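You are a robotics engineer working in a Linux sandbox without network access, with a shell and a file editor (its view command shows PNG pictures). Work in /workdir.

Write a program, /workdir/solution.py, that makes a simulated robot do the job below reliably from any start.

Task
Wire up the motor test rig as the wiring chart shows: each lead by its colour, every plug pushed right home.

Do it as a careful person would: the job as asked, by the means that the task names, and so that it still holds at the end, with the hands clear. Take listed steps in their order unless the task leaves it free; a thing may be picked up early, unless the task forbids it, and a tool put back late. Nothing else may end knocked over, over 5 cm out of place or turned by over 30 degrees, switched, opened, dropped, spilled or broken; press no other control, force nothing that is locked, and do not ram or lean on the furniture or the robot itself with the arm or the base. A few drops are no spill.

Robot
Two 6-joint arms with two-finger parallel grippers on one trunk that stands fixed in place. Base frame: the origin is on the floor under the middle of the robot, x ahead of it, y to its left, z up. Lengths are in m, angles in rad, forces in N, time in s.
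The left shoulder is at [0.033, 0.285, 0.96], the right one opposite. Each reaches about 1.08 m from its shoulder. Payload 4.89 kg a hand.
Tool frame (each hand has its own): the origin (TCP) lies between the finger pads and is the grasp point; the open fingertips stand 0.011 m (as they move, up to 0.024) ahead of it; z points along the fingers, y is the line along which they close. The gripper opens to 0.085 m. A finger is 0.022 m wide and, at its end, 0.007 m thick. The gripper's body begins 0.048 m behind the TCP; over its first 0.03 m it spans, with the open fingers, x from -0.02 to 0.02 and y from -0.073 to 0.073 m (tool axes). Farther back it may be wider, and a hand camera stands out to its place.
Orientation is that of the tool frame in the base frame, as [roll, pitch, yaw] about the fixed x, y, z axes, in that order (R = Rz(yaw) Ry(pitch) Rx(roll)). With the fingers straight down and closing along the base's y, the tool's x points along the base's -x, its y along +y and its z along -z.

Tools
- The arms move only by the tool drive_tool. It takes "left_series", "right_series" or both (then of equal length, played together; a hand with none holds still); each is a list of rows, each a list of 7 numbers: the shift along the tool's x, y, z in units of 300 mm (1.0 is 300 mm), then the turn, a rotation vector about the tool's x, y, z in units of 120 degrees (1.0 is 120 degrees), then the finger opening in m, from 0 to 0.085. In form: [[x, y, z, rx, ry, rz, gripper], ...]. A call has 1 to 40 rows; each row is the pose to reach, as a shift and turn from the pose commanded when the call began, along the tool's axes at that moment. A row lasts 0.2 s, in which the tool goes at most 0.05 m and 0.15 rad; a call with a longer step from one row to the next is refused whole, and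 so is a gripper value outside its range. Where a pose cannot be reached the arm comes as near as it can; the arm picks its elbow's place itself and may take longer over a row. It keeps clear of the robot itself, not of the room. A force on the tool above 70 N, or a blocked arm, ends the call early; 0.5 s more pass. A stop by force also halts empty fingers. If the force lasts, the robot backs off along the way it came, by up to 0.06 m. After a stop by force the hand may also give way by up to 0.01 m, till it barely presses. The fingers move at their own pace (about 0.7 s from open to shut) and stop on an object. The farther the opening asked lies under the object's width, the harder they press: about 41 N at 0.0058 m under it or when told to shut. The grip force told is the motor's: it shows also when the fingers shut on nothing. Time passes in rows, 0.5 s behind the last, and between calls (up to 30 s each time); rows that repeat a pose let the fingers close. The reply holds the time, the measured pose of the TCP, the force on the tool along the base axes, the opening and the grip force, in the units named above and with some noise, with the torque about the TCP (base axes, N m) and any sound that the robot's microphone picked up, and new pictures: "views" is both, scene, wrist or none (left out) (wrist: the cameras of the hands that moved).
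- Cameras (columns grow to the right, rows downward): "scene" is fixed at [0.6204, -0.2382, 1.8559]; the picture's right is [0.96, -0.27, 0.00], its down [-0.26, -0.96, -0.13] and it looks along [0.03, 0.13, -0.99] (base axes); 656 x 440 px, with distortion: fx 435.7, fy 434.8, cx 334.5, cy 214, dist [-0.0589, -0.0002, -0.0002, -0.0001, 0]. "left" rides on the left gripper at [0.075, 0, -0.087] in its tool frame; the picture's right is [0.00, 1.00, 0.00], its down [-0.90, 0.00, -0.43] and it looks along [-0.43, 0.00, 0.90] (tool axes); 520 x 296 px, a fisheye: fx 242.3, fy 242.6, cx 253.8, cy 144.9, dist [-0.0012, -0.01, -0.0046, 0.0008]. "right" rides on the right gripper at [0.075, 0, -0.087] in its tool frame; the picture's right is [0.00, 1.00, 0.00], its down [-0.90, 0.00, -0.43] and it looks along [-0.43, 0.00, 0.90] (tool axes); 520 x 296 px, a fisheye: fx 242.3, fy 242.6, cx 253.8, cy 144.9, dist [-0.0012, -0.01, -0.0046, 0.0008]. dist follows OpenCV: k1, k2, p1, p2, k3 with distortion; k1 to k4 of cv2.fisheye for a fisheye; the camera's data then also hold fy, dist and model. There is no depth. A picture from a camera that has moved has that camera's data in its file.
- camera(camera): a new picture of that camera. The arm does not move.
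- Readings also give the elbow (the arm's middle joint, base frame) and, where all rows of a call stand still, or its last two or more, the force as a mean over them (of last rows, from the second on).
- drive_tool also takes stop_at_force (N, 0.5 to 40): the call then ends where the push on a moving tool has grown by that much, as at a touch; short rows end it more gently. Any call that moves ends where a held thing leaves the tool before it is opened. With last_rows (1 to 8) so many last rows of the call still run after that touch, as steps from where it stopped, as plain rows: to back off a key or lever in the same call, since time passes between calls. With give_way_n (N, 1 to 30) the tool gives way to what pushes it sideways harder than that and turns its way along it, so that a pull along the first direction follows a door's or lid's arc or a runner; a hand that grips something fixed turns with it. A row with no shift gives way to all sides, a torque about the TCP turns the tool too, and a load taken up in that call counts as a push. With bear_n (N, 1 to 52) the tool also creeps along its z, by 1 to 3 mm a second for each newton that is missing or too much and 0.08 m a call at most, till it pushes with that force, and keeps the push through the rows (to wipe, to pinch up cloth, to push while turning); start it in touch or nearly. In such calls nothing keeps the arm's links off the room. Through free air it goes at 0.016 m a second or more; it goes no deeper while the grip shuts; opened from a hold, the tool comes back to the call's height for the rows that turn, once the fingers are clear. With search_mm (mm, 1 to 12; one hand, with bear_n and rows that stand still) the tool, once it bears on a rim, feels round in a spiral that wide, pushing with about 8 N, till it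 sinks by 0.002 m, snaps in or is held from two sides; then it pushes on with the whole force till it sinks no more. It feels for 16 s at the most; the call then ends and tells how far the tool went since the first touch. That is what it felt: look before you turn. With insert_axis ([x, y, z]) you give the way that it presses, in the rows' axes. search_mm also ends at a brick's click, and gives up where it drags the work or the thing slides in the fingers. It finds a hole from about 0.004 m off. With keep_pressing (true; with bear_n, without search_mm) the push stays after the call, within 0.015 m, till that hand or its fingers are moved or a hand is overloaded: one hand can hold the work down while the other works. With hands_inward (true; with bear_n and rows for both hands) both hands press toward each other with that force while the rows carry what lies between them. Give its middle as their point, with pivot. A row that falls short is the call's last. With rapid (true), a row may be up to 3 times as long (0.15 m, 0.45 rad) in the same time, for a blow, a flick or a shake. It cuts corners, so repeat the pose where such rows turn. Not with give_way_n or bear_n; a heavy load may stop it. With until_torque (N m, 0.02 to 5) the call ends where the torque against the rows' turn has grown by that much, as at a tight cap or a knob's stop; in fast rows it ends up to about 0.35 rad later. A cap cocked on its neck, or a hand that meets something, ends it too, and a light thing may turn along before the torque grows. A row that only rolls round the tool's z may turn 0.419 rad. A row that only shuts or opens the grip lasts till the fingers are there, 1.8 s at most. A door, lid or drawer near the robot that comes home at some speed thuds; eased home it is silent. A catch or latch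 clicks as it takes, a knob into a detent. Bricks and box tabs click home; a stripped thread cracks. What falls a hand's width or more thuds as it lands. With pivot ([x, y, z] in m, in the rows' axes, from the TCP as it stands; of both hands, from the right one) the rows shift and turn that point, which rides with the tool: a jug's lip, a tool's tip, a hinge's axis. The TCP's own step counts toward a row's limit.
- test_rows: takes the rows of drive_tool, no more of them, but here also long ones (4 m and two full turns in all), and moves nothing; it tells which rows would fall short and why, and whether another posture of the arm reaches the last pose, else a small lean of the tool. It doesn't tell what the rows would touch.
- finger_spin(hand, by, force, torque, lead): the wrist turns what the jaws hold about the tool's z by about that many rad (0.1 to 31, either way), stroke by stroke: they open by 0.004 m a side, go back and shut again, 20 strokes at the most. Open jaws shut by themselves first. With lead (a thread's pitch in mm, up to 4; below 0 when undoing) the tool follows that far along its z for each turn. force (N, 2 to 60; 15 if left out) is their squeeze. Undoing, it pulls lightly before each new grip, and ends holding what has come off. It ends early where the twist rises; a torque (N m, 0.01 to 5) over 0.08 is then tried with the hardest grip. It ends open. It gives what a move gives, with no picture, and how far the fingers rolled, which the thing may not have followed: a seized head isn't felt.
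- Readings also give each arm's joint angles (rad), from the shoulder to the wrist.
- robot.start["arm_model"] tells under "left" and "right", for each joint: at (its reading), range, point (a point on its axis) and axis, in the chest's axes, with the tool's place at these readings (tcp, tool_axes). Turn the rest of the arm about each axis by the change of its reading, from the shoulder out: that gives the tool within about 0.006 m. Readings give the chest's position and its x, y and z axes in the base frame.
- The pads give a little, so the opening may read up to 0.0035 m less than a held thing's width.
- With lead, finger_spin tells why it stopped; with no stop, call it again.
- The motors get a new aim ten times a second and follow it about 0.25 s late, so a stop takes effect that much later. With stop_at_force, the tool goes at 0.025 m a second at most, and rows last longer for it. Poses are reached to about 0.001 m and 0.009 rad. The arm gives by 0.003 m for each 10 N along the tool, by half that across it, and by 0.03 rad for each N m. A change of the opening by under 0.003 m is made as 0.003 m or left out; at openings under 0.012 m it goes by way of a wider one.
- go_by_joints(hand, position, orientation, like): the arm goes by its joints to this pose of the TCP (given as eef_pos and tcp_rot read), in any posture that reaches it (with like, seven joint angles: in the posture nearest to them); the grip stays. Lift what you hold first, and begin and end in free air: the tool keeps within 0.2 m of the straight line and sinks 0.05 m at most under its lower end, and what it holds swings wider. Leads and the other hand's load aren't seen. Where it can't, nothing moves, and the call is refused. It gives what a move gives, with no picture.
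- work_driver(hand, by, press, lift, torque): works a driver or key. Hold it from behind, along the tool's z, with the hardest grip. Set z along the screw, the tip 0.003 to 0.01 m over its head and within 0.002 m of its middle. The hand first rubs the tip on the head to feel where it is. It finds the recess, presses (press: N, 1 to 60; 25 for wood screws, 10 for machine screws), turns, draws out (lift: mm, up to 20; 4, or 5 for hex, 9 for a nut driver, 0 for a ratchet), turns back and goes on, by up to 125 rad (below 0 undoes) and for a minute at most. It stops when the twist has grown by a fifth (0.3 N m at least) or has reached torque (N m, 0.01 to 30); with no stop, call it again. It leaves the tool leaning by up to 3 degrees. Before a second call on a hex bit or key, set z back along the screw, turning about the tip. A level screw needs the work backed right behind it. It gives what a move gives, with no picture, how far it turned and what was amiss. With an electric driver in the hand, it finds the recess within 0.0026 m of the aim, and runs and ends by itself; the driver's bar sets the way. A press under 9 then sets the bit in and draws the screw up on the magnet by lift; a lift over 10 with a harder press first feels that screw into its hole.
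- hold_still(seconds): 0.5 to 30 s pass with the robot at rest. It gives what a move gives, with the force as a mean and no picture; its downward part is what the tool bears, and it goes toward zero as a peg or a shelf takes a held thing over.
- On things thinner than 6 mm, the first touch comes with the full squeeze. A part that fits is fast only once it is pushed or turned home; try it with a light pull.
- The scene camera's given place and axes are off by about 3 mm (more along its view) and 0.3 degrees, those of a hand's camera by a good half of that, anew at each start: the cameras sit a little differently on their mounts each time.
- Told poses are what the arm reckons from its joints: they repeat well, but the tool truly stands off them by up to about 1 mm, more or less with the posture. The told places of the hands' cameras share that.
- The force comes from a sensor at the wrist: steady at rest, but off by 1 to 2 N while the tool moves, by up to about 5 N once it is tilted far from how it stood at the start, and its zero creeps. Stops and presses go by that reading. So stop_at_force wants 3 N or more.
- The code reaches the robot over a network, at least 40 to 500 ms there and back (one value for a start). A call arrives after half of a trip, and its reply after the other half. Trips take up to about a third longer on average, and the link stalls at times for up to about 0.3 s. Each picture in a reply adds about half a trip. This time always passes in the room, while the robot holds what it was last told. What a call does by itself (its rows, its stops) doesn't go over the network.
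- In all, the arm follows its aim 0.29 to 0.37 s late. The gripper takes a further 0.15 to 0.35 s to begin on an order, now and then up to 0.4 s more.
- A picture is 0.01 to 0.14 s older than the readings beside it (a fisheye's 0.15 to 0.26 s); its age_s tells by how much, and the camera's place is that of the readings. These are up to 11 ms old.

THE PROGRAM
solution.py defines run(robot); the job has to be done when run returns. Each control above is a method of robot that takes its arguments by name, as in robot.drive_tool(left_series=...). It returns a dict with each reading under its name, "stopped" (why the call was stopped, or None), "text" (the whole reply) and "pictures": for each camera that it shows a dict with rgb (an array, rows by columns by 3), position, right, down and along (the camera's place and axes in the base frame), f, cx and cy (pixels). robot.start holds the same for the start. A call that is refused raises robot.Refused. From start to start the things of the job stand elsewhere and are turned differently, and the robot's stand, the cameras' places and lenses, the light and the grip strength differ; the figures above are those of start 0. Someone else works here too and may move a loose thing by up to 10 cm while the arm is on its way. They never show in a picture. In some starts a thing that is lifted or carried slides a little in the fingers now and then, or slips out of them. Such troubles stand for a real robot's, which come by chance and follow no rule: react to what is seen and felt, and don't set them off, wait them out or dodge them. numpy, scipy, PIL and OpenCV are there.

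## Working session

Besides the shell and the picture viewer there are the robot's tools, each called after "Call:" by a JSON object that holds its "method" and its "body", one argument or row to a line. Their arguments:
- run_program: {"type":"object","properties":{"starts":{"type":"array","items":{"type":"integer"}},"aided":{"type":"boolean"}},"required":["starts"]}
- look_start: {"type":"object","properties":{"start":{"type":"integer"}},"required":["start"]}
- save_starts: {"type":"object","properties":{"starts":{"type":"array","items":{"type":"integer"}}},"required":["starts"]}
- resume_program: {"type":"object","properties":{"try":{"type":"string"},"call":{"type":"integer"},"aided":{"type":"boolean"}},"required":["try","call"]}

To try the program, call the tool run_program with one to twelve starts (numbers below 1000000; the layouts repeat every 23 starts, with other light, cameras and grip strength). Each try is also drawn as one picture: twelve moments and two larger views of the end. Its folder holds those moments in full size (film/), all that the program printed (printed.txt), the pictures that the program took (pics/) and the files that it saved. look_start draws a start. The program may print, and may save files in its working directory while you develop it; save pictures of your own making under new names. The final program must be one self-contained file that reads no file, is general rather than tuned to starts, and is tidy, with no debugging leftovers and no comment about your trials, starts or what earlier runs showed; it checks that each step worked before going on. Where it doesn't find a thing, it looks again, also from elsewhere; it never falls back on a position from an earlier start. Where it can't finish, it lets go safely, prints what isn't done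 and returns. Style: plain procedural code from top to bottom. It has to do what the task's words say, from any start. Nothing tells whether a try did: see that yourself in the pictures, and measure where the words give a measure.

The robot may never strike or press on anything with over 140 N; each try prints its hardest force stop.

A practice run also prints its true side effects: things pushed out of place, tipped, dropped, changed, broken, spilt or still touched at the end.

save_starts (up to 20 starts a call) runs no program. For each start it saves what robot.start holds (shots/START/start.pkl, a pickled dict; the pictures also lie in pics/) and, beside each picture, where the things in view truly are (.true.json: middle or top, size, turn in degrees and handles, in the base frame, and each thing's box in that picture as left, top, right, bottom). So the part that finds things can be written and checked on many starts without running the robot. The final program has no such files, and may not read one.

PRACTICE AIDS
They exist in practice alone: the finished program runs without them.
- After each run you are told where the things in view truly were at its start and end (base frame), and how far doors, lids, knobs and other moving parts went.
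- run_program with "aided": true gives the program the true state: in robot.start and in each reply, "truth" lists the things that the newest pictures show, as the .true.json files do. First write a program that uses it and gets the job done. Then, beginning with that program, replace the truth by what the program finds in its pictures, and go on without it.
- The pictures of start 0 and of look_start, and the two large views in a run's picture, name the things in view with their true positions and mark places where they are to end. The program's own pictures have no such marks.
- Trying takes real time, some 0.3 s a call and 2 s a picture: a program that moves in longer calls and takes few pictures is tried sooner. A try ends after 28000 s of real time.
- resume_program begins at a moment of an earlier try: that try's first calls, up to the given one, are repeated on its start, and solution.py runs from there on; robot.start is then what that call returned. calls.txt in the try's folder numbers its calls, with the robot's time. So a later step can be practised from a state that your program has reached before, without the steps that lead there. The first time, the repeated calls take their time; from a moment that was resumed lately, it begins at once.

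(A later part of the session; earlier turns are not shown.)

```bash
cd /workdir && cat src/c_see.py src/e_plan.py
```

```text
# ---------------------------------------------------------------- pictures

def look(w, hand):
    """A new picture of this hand's camera, its mount corrected, in colours relative to the bench top."""
    pic = dict(w.robot.camera(camera=hand)['pictures'][hand])
    u, _, vt = np.linalg.svd([pic['right'], pic['down'], pic['along']])
    pic['axes'] = u @ vt
    pic['tool'], pic['width'] = tool_pose(w, hand), opening(w, hand)
    pic['position'] = pic['position'] + pic['tool'][1] @ w.mount[hand]
    rgb = pic['rgb'].astype(np.float32) + 4
    rows, columns = rgb.shape[:2]
    pic['log'] = np.log(rgb / np.median(rgb[:int(0.57 * rows), columns // 6:-columns // 6].reshape(-1, 3), axis=0))
    pic['clear'] = past_the_fingers(pic)
    return pic


def past_the_fingers(pic):
    """The pixels that show the room, not the gripper or the lens's rim."""
    mask = np.zeros(pic['rgb'].shape[:2], np.uint8)
    cv2.circle(mask, (int(pic['cx']), int(pic['cy'])), int(0.98 * pic['f']), 1, -1)
    tcp, R = pic['tool']
    gap, tip = pic['width'] / 2, tip_reach(pic['width']) - 0.001
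    finger = [(0, 0), (0.008, 0), (0.015, -0.012), (0.015, -0.04), (0, -0.04)]
    link = [(0.003, -0.038), (0.033, -0.035), (0.06, -0.07), (0.003, -0.07)]
    for side in (-1, 1):
        for outline, half in ((finger, 0.011), (link, 0.016)):
            corners = np.array([(x, side * (gap + y), tip + z) for x in (-half, half) for y, z in outline])
            cv2.fillConvexPoly(mask, cv2.convexHull(project(pic, tcp + corners @ R.T).round().astype(np.int32)), 0)
    mask[-12:] = 0
    return cv2.erode(mask, np.ones((3, 3), np.uint8)) > 0


def mount_error(pics):
    """How far the camera stands off its told place, from the outline of its own open fingers."""
    pic = pics[-1]
    tcp, R = pic['tool']
    grey = np.median([p['rgb'].mean(axis=2) for p in pics], axis=0).astype(np.float32)
    edges = []
    for side in (-1, 1):
        y = side * (pic['width'] / 2 + 0.0003)
        for a, b, out in (((0.0096, y + side * 0.002, 0.01), (0.0096, y + side * 0.0055, 0.01), (0, 0, 1)),
                          ((0.006, y, 0.01), (-0.008, y, 0.01), (0, 0, 1)),
                          ((-0.0118, y, 0.006), (-0.0118, y, -0.016), (-1, 0, 0))):
            edges += [(p, np.subtract(b, a), out) for p in np.linspace(a, b, 6)]
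    points, alongs, outs = np.array(edges).transpose(1, 0, 2)

    def pixels(p, mm):
        return project(pic, tcp + (p - mm / 1000) @ R.T)

    mm = np.zeros(3)
    for reach in (10, 4, 3):
        uv = pixels(points, mm)
        t = pixels(points + 0.05 * alongs, mm) - uv
        n = np.c_[-t[:, 1], t[:, 0]] / np.linalg.norm(t, axis=1)[:, None]
        n *= np.sign(np.sum(n * (pixels(points + 0.001 * outs, mm) - uv), axis=1))[:, None]
        s = np.arange(-reach, reach + 0.01, 0.25)
        q = (uv[:, None] + s[None, :, None] * n[:, None]).astype(np.float32)
        profiles = cv2.remap(grey, q[..., 0], q[..., 1], cv2.INTER_CUBIC)
        slope = np.gradient(cv2.GaussianBlur(profiles, (0, 1), 2), axis=1)
        weight = np.clip(slope - 0.6 * slope.max(axis=1, keepdims=True), 0, None) + 1e-9
        seen = uv + n * (weight @ s / weight.sum(axis=1))[:, None]
        mm = least_squares(lambda x: np.r_[np.sum((pixels(points, x) - seen) * n, axis=1), 0.15 * x],
                           mm, loss='cauchy', f_scale=0.5).x
    return mm / 1000


def hues_of(pic, blur):
    logs = cv2.GaussianBlur(pic['log'], (0, 0), blur)
    return logs[..., 0] - logs[..., 1], logs[..., 1] - logs[..., 2], logs.max(axis=2)


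def closed(image, size):
    return cv2.morphologyEx(image, cv2.MORPH_CLOSE, cv2.getStructuringElement(cv2.MORPH_ELLIPSE, (size, size)))


def shares(pic):
    """For each lead, how much each pixel looks like it, from 0 to 1. 'jet' is a black that no shadow reaches."""
    if 'shares' not in pic:
        rg, gb, light = hues_of(pic, 0.6)
        out = {}
        for colour, hue in HUES.items():
            size = np.hypot(*hue)
            along, across = (rg * hue[0] + gb * hue[1]) / size, np.abs(rg * hue[1] - gb * hue[0]) / size
            out[colour] = (np.clip(along / (0.85 * size), 0, 1)
                           * np.clip(1.6 - across / (0.07 + 0.3 * np.abs(along)), 0, 1))
        out['black'] = (np.clip((0.8 - np.exp(light - closed(light, 37))) / 0.36, 0, 1)
                        * np.clip((0.42 - np.hypot(rg + 0.05, gb + 0.17)) / 0.15, 0, 1))
        darkest = cv2.GaussianBlur(pic['log'], (0, 0), 0.6).min(axis=2)
        out['jet'] = np.clip(np.maximum(0.8 - np.exp(light - closed(darkest, 13)),
                                        0.7 - np.exp(light - closed(darkest, 25))) / 0.3, 0, 1)
        pic['shares'] = {colour: share.astype(np.float32) for colour, share in out.items()}
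    return pic['shares']


# ---------------------------------------------------------------- the rig

def ring_blobs(pic):
    rg, gb, _ = hues_of(pic, 0.8)
    out = {}
    for colour, mask in (('red', rg > 0.4), ('green', (rg < -0.3) & (gb > 0.05))):
        _, _, stats, middles = cv2.connectedComponentsWithStats((mask & pic['clear']).astype(np.uint8))
        out[colour] = middles[(stats[:, 4] >= 8) & (stats[:, 4] <= 900)]
    return out


def guess_rig(pics):
    """Take each two red spots for each two red sockets, and keep the pose that explains most spots."""
    blobs = [ring_blobs(pic) for pic in pics]
    reds = [place for place, colour in zip(RING_PLACES, RING_COLOURS) if colour == 'red']
    best, best_score = None, 6
    for pic, spots in zip(pics, blobs):
        downs = [d / -d[2] for d in rays(pic, spots['red']) if d[2] < -0.1]
        for d1, d2 in [(d1, d2) for d1 in downs for d2 in downs if d1[1] > d2[1]]:
            yaw = np.arctan2(d2[0] - d1[0], d1[1] - d2[1])
            for a, b in [(a, b) for a in reds for b in reds if a < b and abs(yaw) < 0.7]:
                drop = (b - a) / np.linalg.norm(d1 - d2)
                rig = np.r_[pic['position'] + drop * d1 + a * heading(yaw)[1], yaw]
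                score = sum(max(0, 1 - (np.linalg.norm(found[colour] - uv, axis=1).min() / 5) ** 2)
                            for other, found in zip(pics, blobs)
                            for uv, colour in zip(project(other, sockets_of(rig)), RING_COLOURS)
                            if len(found.get(colour, ())))
                if score > best_score:
                    best, best_score = rig, score
    return best


def find_ring(pic, near, yaw):
    """The pixel of the middle of the socket ring near this point, or None."""
    cell, n, k = 0.0005, 36, 24
    g = np.arange(-n, n + 1) * cell
    left = heading(yaw)[1]
    grid = near + g[None, :, None] * left + g[:, None, None] * UP
    if sample(pic, pic['clear'].astype(np.float32), grid).min() < 0.5:
        return None
    patch = sample(pic, np.exp(pic['log']), grid)
    r = np.hypot(g[None], g[:, None])
    face = np.median(patch[(r > 0.012) & (r < 0.016)], axis=0)
    ink = np.median(patch[(r > 0.003) & (r < 0.007)], axis=0) - face
    share = np.clip((patch - face) @ ink / max(ink @ ink, 0.01), -0.2, 1.2).astype(np.float32)
    r = r[n - k:n + k + 1, n - k:n + k + 1]
    rim = np.where((r > 0.006) & (r < 0.012), np.clip((0.009 - r) / 0.001, -1, 1), 0)
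    rim = np.where(rim > 0, rim / rim[rim > 0].sum(), rim / -rim[rim < 0].sum()).astype(np.float32)
    score = cv2.matchTemplate(share, rim, cv2.TM_CCORR)
    j, i = np.unravel_index(np.argmax(score), score.shape)
    if score[j, i] < 0.4 or min(i, j) == 0 or max(i, j) == len(score) - 1:
        return None
    across, up = [at - (n - k) + 0.5 * (a - c) / min(a - 2 * b + c, -1e-9)
                  for at, (a, b, c) in ((i, score[j, i - 1:i + 2]), (j, score[j - 1:j + 2, i]))]
    return project(pic, near + cell * (across * left + up * UP))


def fit_rig(pics, rig):
    """The rig's pose that best explains the rings in these pictures, or None."""
    ahead, left = heading(rig[3])
    for _ in range(2):
        seen = [(pic, i, find_ring(pic, socket, rig[3])) for pic in pics for i, socket in enumerate(sockets_of(rig))
                if abs((socket - pic['position']) @ left) < 1.1 * (socket - pic['position']) @ ahead]
        seen = [s for s in seen if s[2] is not None]
        if len({i for _, i, _ in seen}) < 4:
            return None
        fit = least_squares(lambda x: np.concatenate([project(pic, sockets_of(x)[i]) - uv for pic, i, uv in seen]),
                            rig, loss='soft_l1', f_scale=0.5)
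        rig = fit.x
    return rig if np.median(np.abs(fit.fun)) < 1 else None


def wire_rows(pic, rig):
    """How many lines across the chart meet its wires in each order, counting those that meet all ten."""
    votes = Counter()
    along, rise = np.meshgrid(np.arange(-0.1, 0.7, 0.001), np.arange(-0.12, 0.14, 0.001))
    for slant in np.arange(-0.08, 0.081, 0.02):
        height = rise + slant * (along - 0.3)
        grid = before_rig(rig, along, -0.28 - 0.55 * height, 0.135 + 0.83 * height)
        sheet = cv2.GaussianBlur(sample(pic, np.exp(pic['log']), grid), (0, 0), 1)
        ink = 1 - sheet / (cv2.morphologyEx(sheet, cv2.MORPH_CLOSE, np.ones((1, 17))) + 1e-6)
        for row in ink * sample(pic, pic['clear'].astype(np.float32), grid)[..., None]:
            peaks = find_peaks(row.max(axis=1), height=0.25, distance=8)[0]
            wires = [COLOURS[k] for k in np.argmax(row[peaks] @ INKS.T, axis=1)]
            if sorted(wires) == sorted(2 * COLOURS):
                votes[tuple(wires)] += 1
    return votes


# ---------------------------------------------------------------- the order of work

def cord_between(one, other):
    """Roughly how a lead lies between two plugs."""
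    t = np.linspace(0, 1, 60)[:, None]
    a, b = (placed(plug, np.array([[0.017, 0, 0], [-0.031, 0, 0], [-1.031, 0, 0]])) for plug in (one, other))
    apart = b[1] - a[1]
    splay = apart / np.linalg.norm(apart) * max(0.0, 0.5 - 2 * np.linalg.norm(apart))
    for size in np.arange(0.02, 0.32, 0.01):
        curve = ((1 - t) ** 3 * a[1] + 3 * t * (1 - t) ** 2 * (a[1] + size * (a[2] - a[1] - splay))
                 + 3 * t * t * (1 - t) * (b[1] + size * (b[2] - b[1] + splay)) + t ** 3 * b[1])
        if np.linalg.norm(np.diff(curve, axis=0), axis=1).sum() > CORD_LENGTH:
            break
    return np.r_[np.linspace(a[0], a[1], 6), curve, np.linspace(b[1], b[0], 6)]


def pair_up(w, loose):
    """A loose plug for each open socket, so that no lead's ends cross."""
    plugs = {}
    for colour, found in loose.items():
        sockets = [i for i in open_sockets(w) if w.wiring[i] == colour]
        found = sorted(found[:len(sockets)], key=lambda plug: from_rig(w.rig, plug[:3])[0])
        if len(found) == 1:
            sockets.sort(key=lambda i: abs(RING_PLACES[i] - from_rig(w.rig, found[0][:3])[0]))
        plugs.update(zip(sockets, found))
    return plugs


def next_socket(w, plugs):
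    """The socket to fill first, in the order that drags and lays the fewest cords over plugs still to be taken.

    A plug stays where it lies when its mate is carried off, but turns its tail after it.
    A socket that has given trouble makes way for the others.
    """
    mate = {i: j for i, j in permutations(range(len(w.wiring)), 2) if w.wiring[i] == w.wiring[j]}
    along = {i: from_rig(w.rig, plug[:3])[0] for i, plug in plugs.items()}

    def end(i, done, mate_done):
        if done or i not in plugs:
            return in_socket(w.rig, i)
        apart = RING_PLACES[mate[i]] - along[i]
        turn = np.interp(abs(apart), [0.12, 0.24], [0, mate_done]) * (w.rig[3] + np.sign(apart) - plugs[i][3])
        return plugs[i] + [0, 0, 0, turn, 0]

    @lru_cache(None)
    def covers(i, done, mate_done, j):
        cord = cord_between(end(i, done, mate_done), end(mate[i], mate_done, done))
        return np.exp(-(np.linalg.norm((cord - plugs[j][:3])[:, :2], axis=1).min() / 0.03) ** 2)

    def cost(j, left):
        low, high = sorted((along[j], RING_PLACES[j]))
        passed = sum(0.3 if k == mate[j] else 0.4 if mate[j] in left else 0.6
                     for k in left - {j} if low - 0.02 < along[k] < high + 0.02)
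        return passed + sum(covers(i, i not in left, mate[i] not in left, j) for i in mate
                            if i < mate[i] and j not in (i, mate[i]) and not {i, mate[i]} <= left)

    @lru_cache(None)
    def best(left):
        return min((cost(j, left) + best(left - {j}) for j in left), default=0)

    every = frozenset(plugs)
    return min(every, key=lambda j: cost(j, every) + best(every - {j}) + 0.4 * (w.tries[j] // 3))


def open_sockets(w):
    return [i for i in range(len(w.wiring)) if i not in w.plugged]
```

```bash
cd /workdir && cat src/d_plug.py
```

```text
# ---------------------------------------------------------------- the plugs

def placed(plug, part):
    return plug[:3] + part @ axes_of(*plug[3:]).T


def outside_by(pic, corners, pixels):
    """How many pixels these lie outside the outline of a convex solid."""
    uv = cv2.convexHull(project(pic, corners).astype(np.float32))[:, 0].astype(float)
    t = np.roll(uv, -1, axis=0) - uv
    n = np.c_[t[:, 1], -t[:, 0]] / (np.linalg.norm(t, axis=1)[:, None] + 1e-9)
    return (n @ pixels.T - np.sum(n * uv, axis=1)[:, None]).max(axis=0)


def off_plug(pic, plug, pixels):
    return np.minimum(outside_by(pic, placed(plug, BODY), pixels), outside_by(pic, placed(plug, SLEEVE), pixels))


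def plug_pixels(pic, colour, plug, margin):
    """The pixels round a plug, their share of its colour, and their weight (low where another lead covers them)."""
    rows, columns = pic['clear'].shape
    scale = pic['f'] / np.linalg.norm(plug[:3] - pic['position'])
    u, v = project(pic, plug[:3])
    r = 1.3 * scale * (0.035 + margin)
    us, vs = np.meshgrid(np.arange(max(0, int(u - r)), min(columns, int(u + r))),
                         np.arange(max(0, int(v - r)), min(rows, int(v + r))))
    pixels = np.c_[us.ravel(), vs.ravel()][pic['clear'][vs.ravel(), us.ravel()]]
    off = off_plug(pic, plug, pixels)
    ends = np.minimum(outside_by(pic, placed(plug, NOSE), pixels), outside_by(pic, placed(plug, TAIL), pixels))
    pixels = pixels[(off < margin * scale + 1.5) & ((ends > 0.5) | (off < 0) | (margin > 0.01))]
    at = pixels[:, 1], pixels[:, 0]
    other = np.max([shares(pic)[c][at] for c in HUES if c != colour], axis=0)
    return pixels, shares(pic)[colour][at], np.clip(1.3 - 2 * other, 0.15, 1)


def fit_plug(pics, colour, guess, spread):
    """The plug's pose whose outline fits these pictures, and the overlap in each.

    spread: how far it may lie from the guess, along its own axes and in yaw and pitch.
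    """
    unit = np.diag([0.001, 0.001, 0.001, 0.03, 0.03])
    prior = 0.7 * np.diag(unit) / spread
    unit[:3, :3] *= 0
    unit[:3, :3] += 0.001 * axes_of(guess[3]).T
    x = np.zeros(5)
    for margin, soft in ((0.007, 1.2), (0.005, 0.65)):
        views = [(pic, *plug_pixels(pic, colour, guess + x @ unit, margin)) for pic in pics]

        def drawn(x, pic, pixels):
            return 0.5 - 0.5 * np.tanh(off_plug(pic, guess + x @ unit, pixels) / (2 * soft))

        def misfit(x):
            return np.concatenate([(drawn(x, pic, pixels) - share) * weight
                                   for pic, pixels, share, weight in views] + [prior * x])

        def slopes(x):
            here = misfit(x)
            return np.array([(misfit(x + 0.05 * e) - here) / 0.05 for e in np.eye(5)]).T

        x = x + least_squares(lambda d: misfit(x + d), np.zeros(5), lambda d: slopes(x + d),
                              max_nfev=12, ftol=1e-3, x_scale=3.0).x
    overlaps = [np.minimum(drawn(x, pic, pixels), share) @ weight
                / max(np.maximum(drawn(x, pic, pixels), share) @ weight, 50)
                for pic, pixels, share, weight in views]
    return guess + x @ unit, min(overlaps)


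def hide(pic, rig, plugged):
    """A copy of the picture in which the rig and the plugs in these sockets count as unseen."""
    mask = pic['clear'].astype(np.uint8)
    solids = [before_rig(rig, *box((along, along + 0.033), (-0.1, 0.002), (0.012, 0.08)).T)
              for along in -0.03 + 0.033 * np.arange(20)]
    solids += [placed(in_socket(rig, i), box((-0.033, 0.02), (-0.0095, 0.0095), (-0.0095, 0.0095))) for i in plugged]
    for corners in solids:
        cv2.fillConvexPoly(mask, cv2.convexHull(project(pic, corners).round().astype(np.int32)), 0)
    return dict(pic, shares=shares(pic), clear=mask > 0)


def plug_at(pic, colour, place):
    """The lying plug that best explains the blot at this place, and how plain it is by its outline and its cord."""
    pixels, share, weight = plug_pixels(pic, colour, np.r_[place, 0, 0], 0.025)
    trials = [np.r_[place + shift * heading(yaw)[0], yaw, 0]
              for yaw in np.arange(-12, 12) * np.pi / 12 for shift in (-0.004, 0.002, 0.008)]
    trials.sort(key=lambda t: -(share - 0.5) * weight @ (off_plug(pic, t, pixels) < 0))
    other_way = next(t for t in trials if np.cos(t[3] - trials[0][3]) < 0)
    fits = [fit_plug([pic], colour, t, [0.02, 0.02, 0.0003, 1, 0.01]) for t in (trials[0], other_way)]
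    return max(((plug, overlap + LINK * len(trace_cord([pic], colour, plug, 24))) for plug, overlap in fits),
               key=lambda fit: fit[1])


def bench_grid(rig, cell, up):
    return before_rig(rig, *np.meshgrid(np.arange(*BENCH_SPAN, cell), np.arange(-0.1, BENCH_DEPTH, cell)), up)


def off_rig(rig, points):
    """How far these points lie before the rig's face, or beside its base board."""
    along, back, _ = from_rig(rig, points)
    return np.max([back, BOARD_SPAN[0] + 0.012 - along, along - BOARD_SPAN[1] + 0.012], axis=0)


def on_bench(rig, points):
    """Which of these points lie where a plug's middle can."""
    along, back, _ = from_rig(rig, points)
    return ((along > BENCH_SPAN[0] + 0.01) & (along < BENCH_SPAN[1] - 0.01) & (back < BENCH_DEPTH - 0.01)
            & (off_rig(rig, points) > 0.01))


def find_plugs(pic, colour, rig):
    """The loose plugs of this colour in a picture, as (pose, plainness). In the rig's shadow they must be plainer."""
    cell = 0.002
    grid = bench_grid(rig, cell, HALF_WIDTH)
    own = sample(pic, shares(pic)[colour] * pic['clear'], grid) > 0.5
    covered = sample(pic, lead_share(pic), grid) > 0.4
    seen = own | covered & (cv2.morphologyEx(own.astype(np.uint8), cv2.MORPH_CLOSE, np.ones((5, 5))) > 0)
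    sight = pic['position'] - grid
    seen &= np.linalg.norm(sight, axis=2) < 1.8 * sight[..., 2]
    depth = cell * cv2.GaussianBlur(cv2.distanceTransform(seen.astype(np.uint8), cv2.DIST_L2, 5), (0, 0), 2.5)
    peaks = (depth > 0.003) & (depth < 0.014) & (depth >= cv2.dilate(depth, np.ones((11, 11)))) & on_bench(rig, grid)
    fits = [plug_at(pic, colour, place) for place in grid[peaks][np.argsort(-depth[peaks])][:7]]
    return [(plug, plainness) for plug, plainness in fits
            if plainness > np.interp(off_rig(rig, plug[:3]), [0.01, 0.032], [0.92, 0.72]) and on_bench(rig, plug[:3])]


def loose_plugs(pics, colour, rig):
    """The loose plugs of this colour in these pictures, the plainest first."""
    plugs = []
    for plug, _ in sorted((f for pic in pics for f in find_plugs(pic, colour, rig)), key=lambda f: -f[1]):
        if all(np.linalg.norm(plug[:3] - p[:3]) > 0.014 for p in plugs):
            plugs.append(np.r_[plug[:3], wrap(plug[3]), 0])
    return plugs


def gap_at(pic, colour, rig, index):
    """How far the plug in this socket stands out from home; None if there is none."""
    pic = hide(pic, rig, [])
    fits = [fit_plug([pic], colour, in_socket(rig, index, PIN - gap), [0.01, 0.0007, 0.0001, 0.04, 0.005])
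            for gap in (0.0, 0.008)]
    plug, overlap = max(fits, key=lambda fit: fit[1])
    gap = from_rig(rig, plug[:3])[1] - HALF_LENGTH
    return gap if overlap > 0.6 and abs(gap) < PIN else None


# ---------------------------------------------------------------- what is in the way

def lead_share(pic, but=None, black='black'):
    """How much each pixel looks like any lead but this one."""
    others = [shares(pic)[black if colour == 'black' else colour] for colour in COLOURS if colour != but]
    return np.max(others, axis=0) - 0.3 * shares(pic).get(but, 0)


def sees(pic, points):
    return sample(pic, pic['clear'].astype(np.float32), points) > 0.9


def as_seen(pics, images, points):
    """The values at a grid of points in the image of the nearest camera that sees them; 0 where none does."""
    far = [np.linalg.norm(points - pic['position'], axis=-1) + 10 * ~sees(pic, points) for pic in pics]
    values = [sample(pic, image, points) * sees(pic, points) for pic, image in zip(pics, images)]
    return np.choose(np.argmin(far, axis=0), values)


def in_all(pics, images, points):
    """Which points show in the image of the nearest camera that sees them, and about there in the others' too."""
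    about = [(sample(pic, cv2.dilate(image, np.ones((3, 3))), points) > 0.25) | ~sees(pic, points)
             for pic, image in zip(pics, images)]
    return (as_seen(pics, images, points) > 0.35) & np.all(about, axis=0)


def cord_share(pic, colour):
    return (shares(pic)[colour] + shares(pic)['jet' if colour == 'black' else colour]) / 2


def trace_cord(pics, colour, plug, links):
    """Points a link apart along the cord from this plug's tail: the smoothest line on its colour, or under others."""
    own = [np.minimum(1.5 * cord_share(pic, colour), 1) for pic in pics]
    covered = [np.minimum(0.6 * lead_share(pic, colour, 'jet'), 0.4) for pic in pics]
    evidence = np.maximum(own, covered)
    turns = np.linspace(-0.5, 0.5, 9)
    paths, yaws, scores = placed(plug, np.array([[[-0.031, 0, -0.004]]])), plug[3:4] + np.pi, np.zeros(1)
    for _ in range(links):
        yaws = yaws[:, None] + turns
        points = paths[:, -1:] + LINK * np.stack([np.cos(yaws), np.sin(yaws), 0 * yaws], axis=-1)
        scores = scores[:, None] + as_seen(pics, evidence, points) - 2 * turns ** 2
        points, yaws, scores = points.reshape(-1, 3), yaws.ravel(), scores.ravel()
        order = np.argsort(-scores)
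        states = np.c_[points / 0.0015, yaws / 0.2][order].round()
        keep = order[np.sort(np.unique(states, axis=0, return_index=True)[1])[:150]]
        paths = np.concatenate([paths[keep // len(turns)], points[keep, None]], axis=1)
        yaws, scores = yaws[keep], scores[keep]
    return paths[0, :np.argmax(np.cumsum(as_seen(pics, own, paths[:1])[0] - 0.3)) + 1]


def cord_ends(w, pics, colour):
    """Poses for a plug at the places where this lead's cord thickens or goes out of sight."""
    grid = bench_grid(w.rig, 0.002, 0.003)
    own = in_all(pics, [cord_share(pic, colour) for pic in pics], grid)
    thick = cv2.GaussianBlur(own.astype(np.float32), (0, 0), 2) > 0.7
    points = grid[own & (cv2.dilate(thick.astype(np.uint8), np.ones((7, 7))) == 0)]
    near = np.linalg.norm(points[:, None] - points, axis=2) < 0.04
    outward = (points - near @ points / near.sum(axis=1)[:, None]) * (near.sum(axis=1) > 8)[:, None]
    ends = []
    for k in np.argsort(-np.linalg.norm(outward, axis=1)):
        yaw = np.arctan2(outward[k, 1], outward[k, 0])
        end = np.r_[points[k] + 0.03 * heading(yaw)[0] + 0.004 * UP, yaw, 0]
        if (np.linalg.norm(outward[k]) > 0.013 and from_rig(w.rig, end[:3])[1] < BENCH_DEPTH - 0.04
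                and all(np.linalg.norm(end[:3] - other[:3]) > 0.02 for other in ends)):
            ends.append(end)
    return ends


def edge_crossings(w, pics, colour):
    """Holds on this lead's cord wherever it runs on over the bench's front edge."""
    backs = BENCH_DEPTH - np.arange(0.02, 0.06, 0.002)
    grid = before_rig(w.rig, *np.meshgrid(np.arange(-0.1, 0.7, 0.002), backs), 0.003)
    own = as_seen(pics, [cord_share(pic, colour) for pic in pics], grid) > 0.35
    labels = cv2.connectedComponents(own.astype(np.uint8))[1]
    holds = []
    for label in set(labels[0]) & set(labels[-1]) - {0}:
        outer, inner = (grid[row, labels[row] == label].mean(axis=0) for row in (0, -1))
        holds.append(np.r_[(outer + inner) / 2 + 0.004 * UP, np.arctan2(*(inner - outer)[1::-1]), 0])
    return holds


def distances(taken):
    return ROOM_CELL * cv2.distanceTransform((~taken).astype(np.uint8), cv2.DIST_L2, 5)


def finished_leads(w, pics):
    """For each lead with both plugs in, maps of the bench: how far its cord is, and how much it takes to get there."""
    leads = []
    for i, j in combinations(w.plugged, 2):
        if w.wiring[i] == w.wiring[j]:
            grids = [bench_grid(w.rig, ROOM_CELL, up) for up in np.arange(0.003, 0.06, 0.008)]
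            images = [cord_share(pic, w.wiring[i]) for pic in pics]
            seen = np.any([in_all(pics, images, grid) for grid in grids], axis=0)
            length = sum(np.linalg.norm(grids[0] - tail_at(w.rig, k), axis=2) for k in (i, j))
            leads.append((distances(seen & (length < CORD_LENGTH)), length))
    return leads


def room_map(w, pics, colour, moving=None):
    """How far each place on the bench lies from all leads, save this one's stretch that is to move (or all of it)."""
    grid = bench_grid(w.rig, ROOM_CELL, 0.003)
    stays = moving is not None and np.linalg.norm(grid[..., None, :2] - moving[:, :2], axis=-1).min(axis=-1) > 0.014
    taken = np.zeros(grid.shape[:2], bool)
    for pic in pics:
        taken |= as_seen([pic], [lead_share(pic, colour, 'jet')], grid) > 0.25
        taken |= (as_seen([pic], [cord_share(pic, colour)], grid) > 0.35) & stays
    return distances(taken)


def room_at(w, room, points):
    along, back, _ = from_rig(w.rig, points)
    row, column = (back + 0.1) / ROOM_CELL, (along - BENCH_SPAN[0]) / ROOM_CELL
    return room[tuple(np.clip(np.round(v).astype(int), 0, n - 1) for v, n in zip((row, column), room.shape))]


def cords_near(pics, colour, plug):
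    """The points that other cords take up round a plug: along it, across it, and above the bench.

    The first picture is the one taken from straight behind the plug.
    """
    points = box(np.arange(-0.05, 0.0601, 0.0025), np.arange(-13, 14) * 0.0025, np.arange(0.002, 0.05, 0.004))
    grid = placed(plug, points - HALF_WIDTH * UP).reshape(27, -1, 3)
    taken = in_all(pics, [lead_share(pic, black='jet') for pic in pics], grid).ravel()
    foreign = in_all(pics[:1], [lead_share(pics[0], colour, 'jet')], grid).ravel()
    foreign &= outside_by(pics[0], placed(plug, NOSE), project(pics[0], grid.reshape(-1, 3))) > 1.5
    return points[taken & ((np.abs(points[:, 1]) > 0.011) | foreign & (points[:, 0] < 0.018))]


def entangled(pic, colour, plug):
    """Whether a cord lies on this plug, or between it and the fingers. In their shadow only bright ones show."""
    top = placed(plug, box(np.linspace(-0.011, 0.007, 10), (-0.004, 0, 0.004), [HALF_WIDTH]))
    sides = placed(plug, box(np.linspace(-0.011, 0.009, 11), (-0.014, -0.012, -0.01, 0.01, 0.012, 0.014), [-0.003]))
    return (np.sum(as_seen([pic], [lead_share(pic, colour)], top[None]) > 0.35) > 2
            or np.sum(as_seen([pic], [np.max([shares(pic)[c] for c in HUES], axis=0)], sides[None]) > 0.6) > 2)


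def has_room(w, pose):
    """Whether the gripper, ajar, can come straight down to this pose past the rig, its plugs and the furniture."""
    points = pose[0] + GRIPPER @ pose[1].T
    along, back, up = from_rig(w.rig, points)
    rig = (along > BOARD_SPAN[0]) & (along < BOARD_SPAN[1]) & (
        (back < 0.017) & (up < 0.017) | (back < 0.004) & (up < 0.084) | (back < -0.02) & (up < 0.13))
    plugs = [(np.abs(along - RING_PLACES[index]) < 0.011) & (back < 0.052) & (up < SOCKET_HEIGHT + 0.011)
             for index in w.plugged]
    return not np.any([rig, *plugs, near_furniture(w, points)])
```

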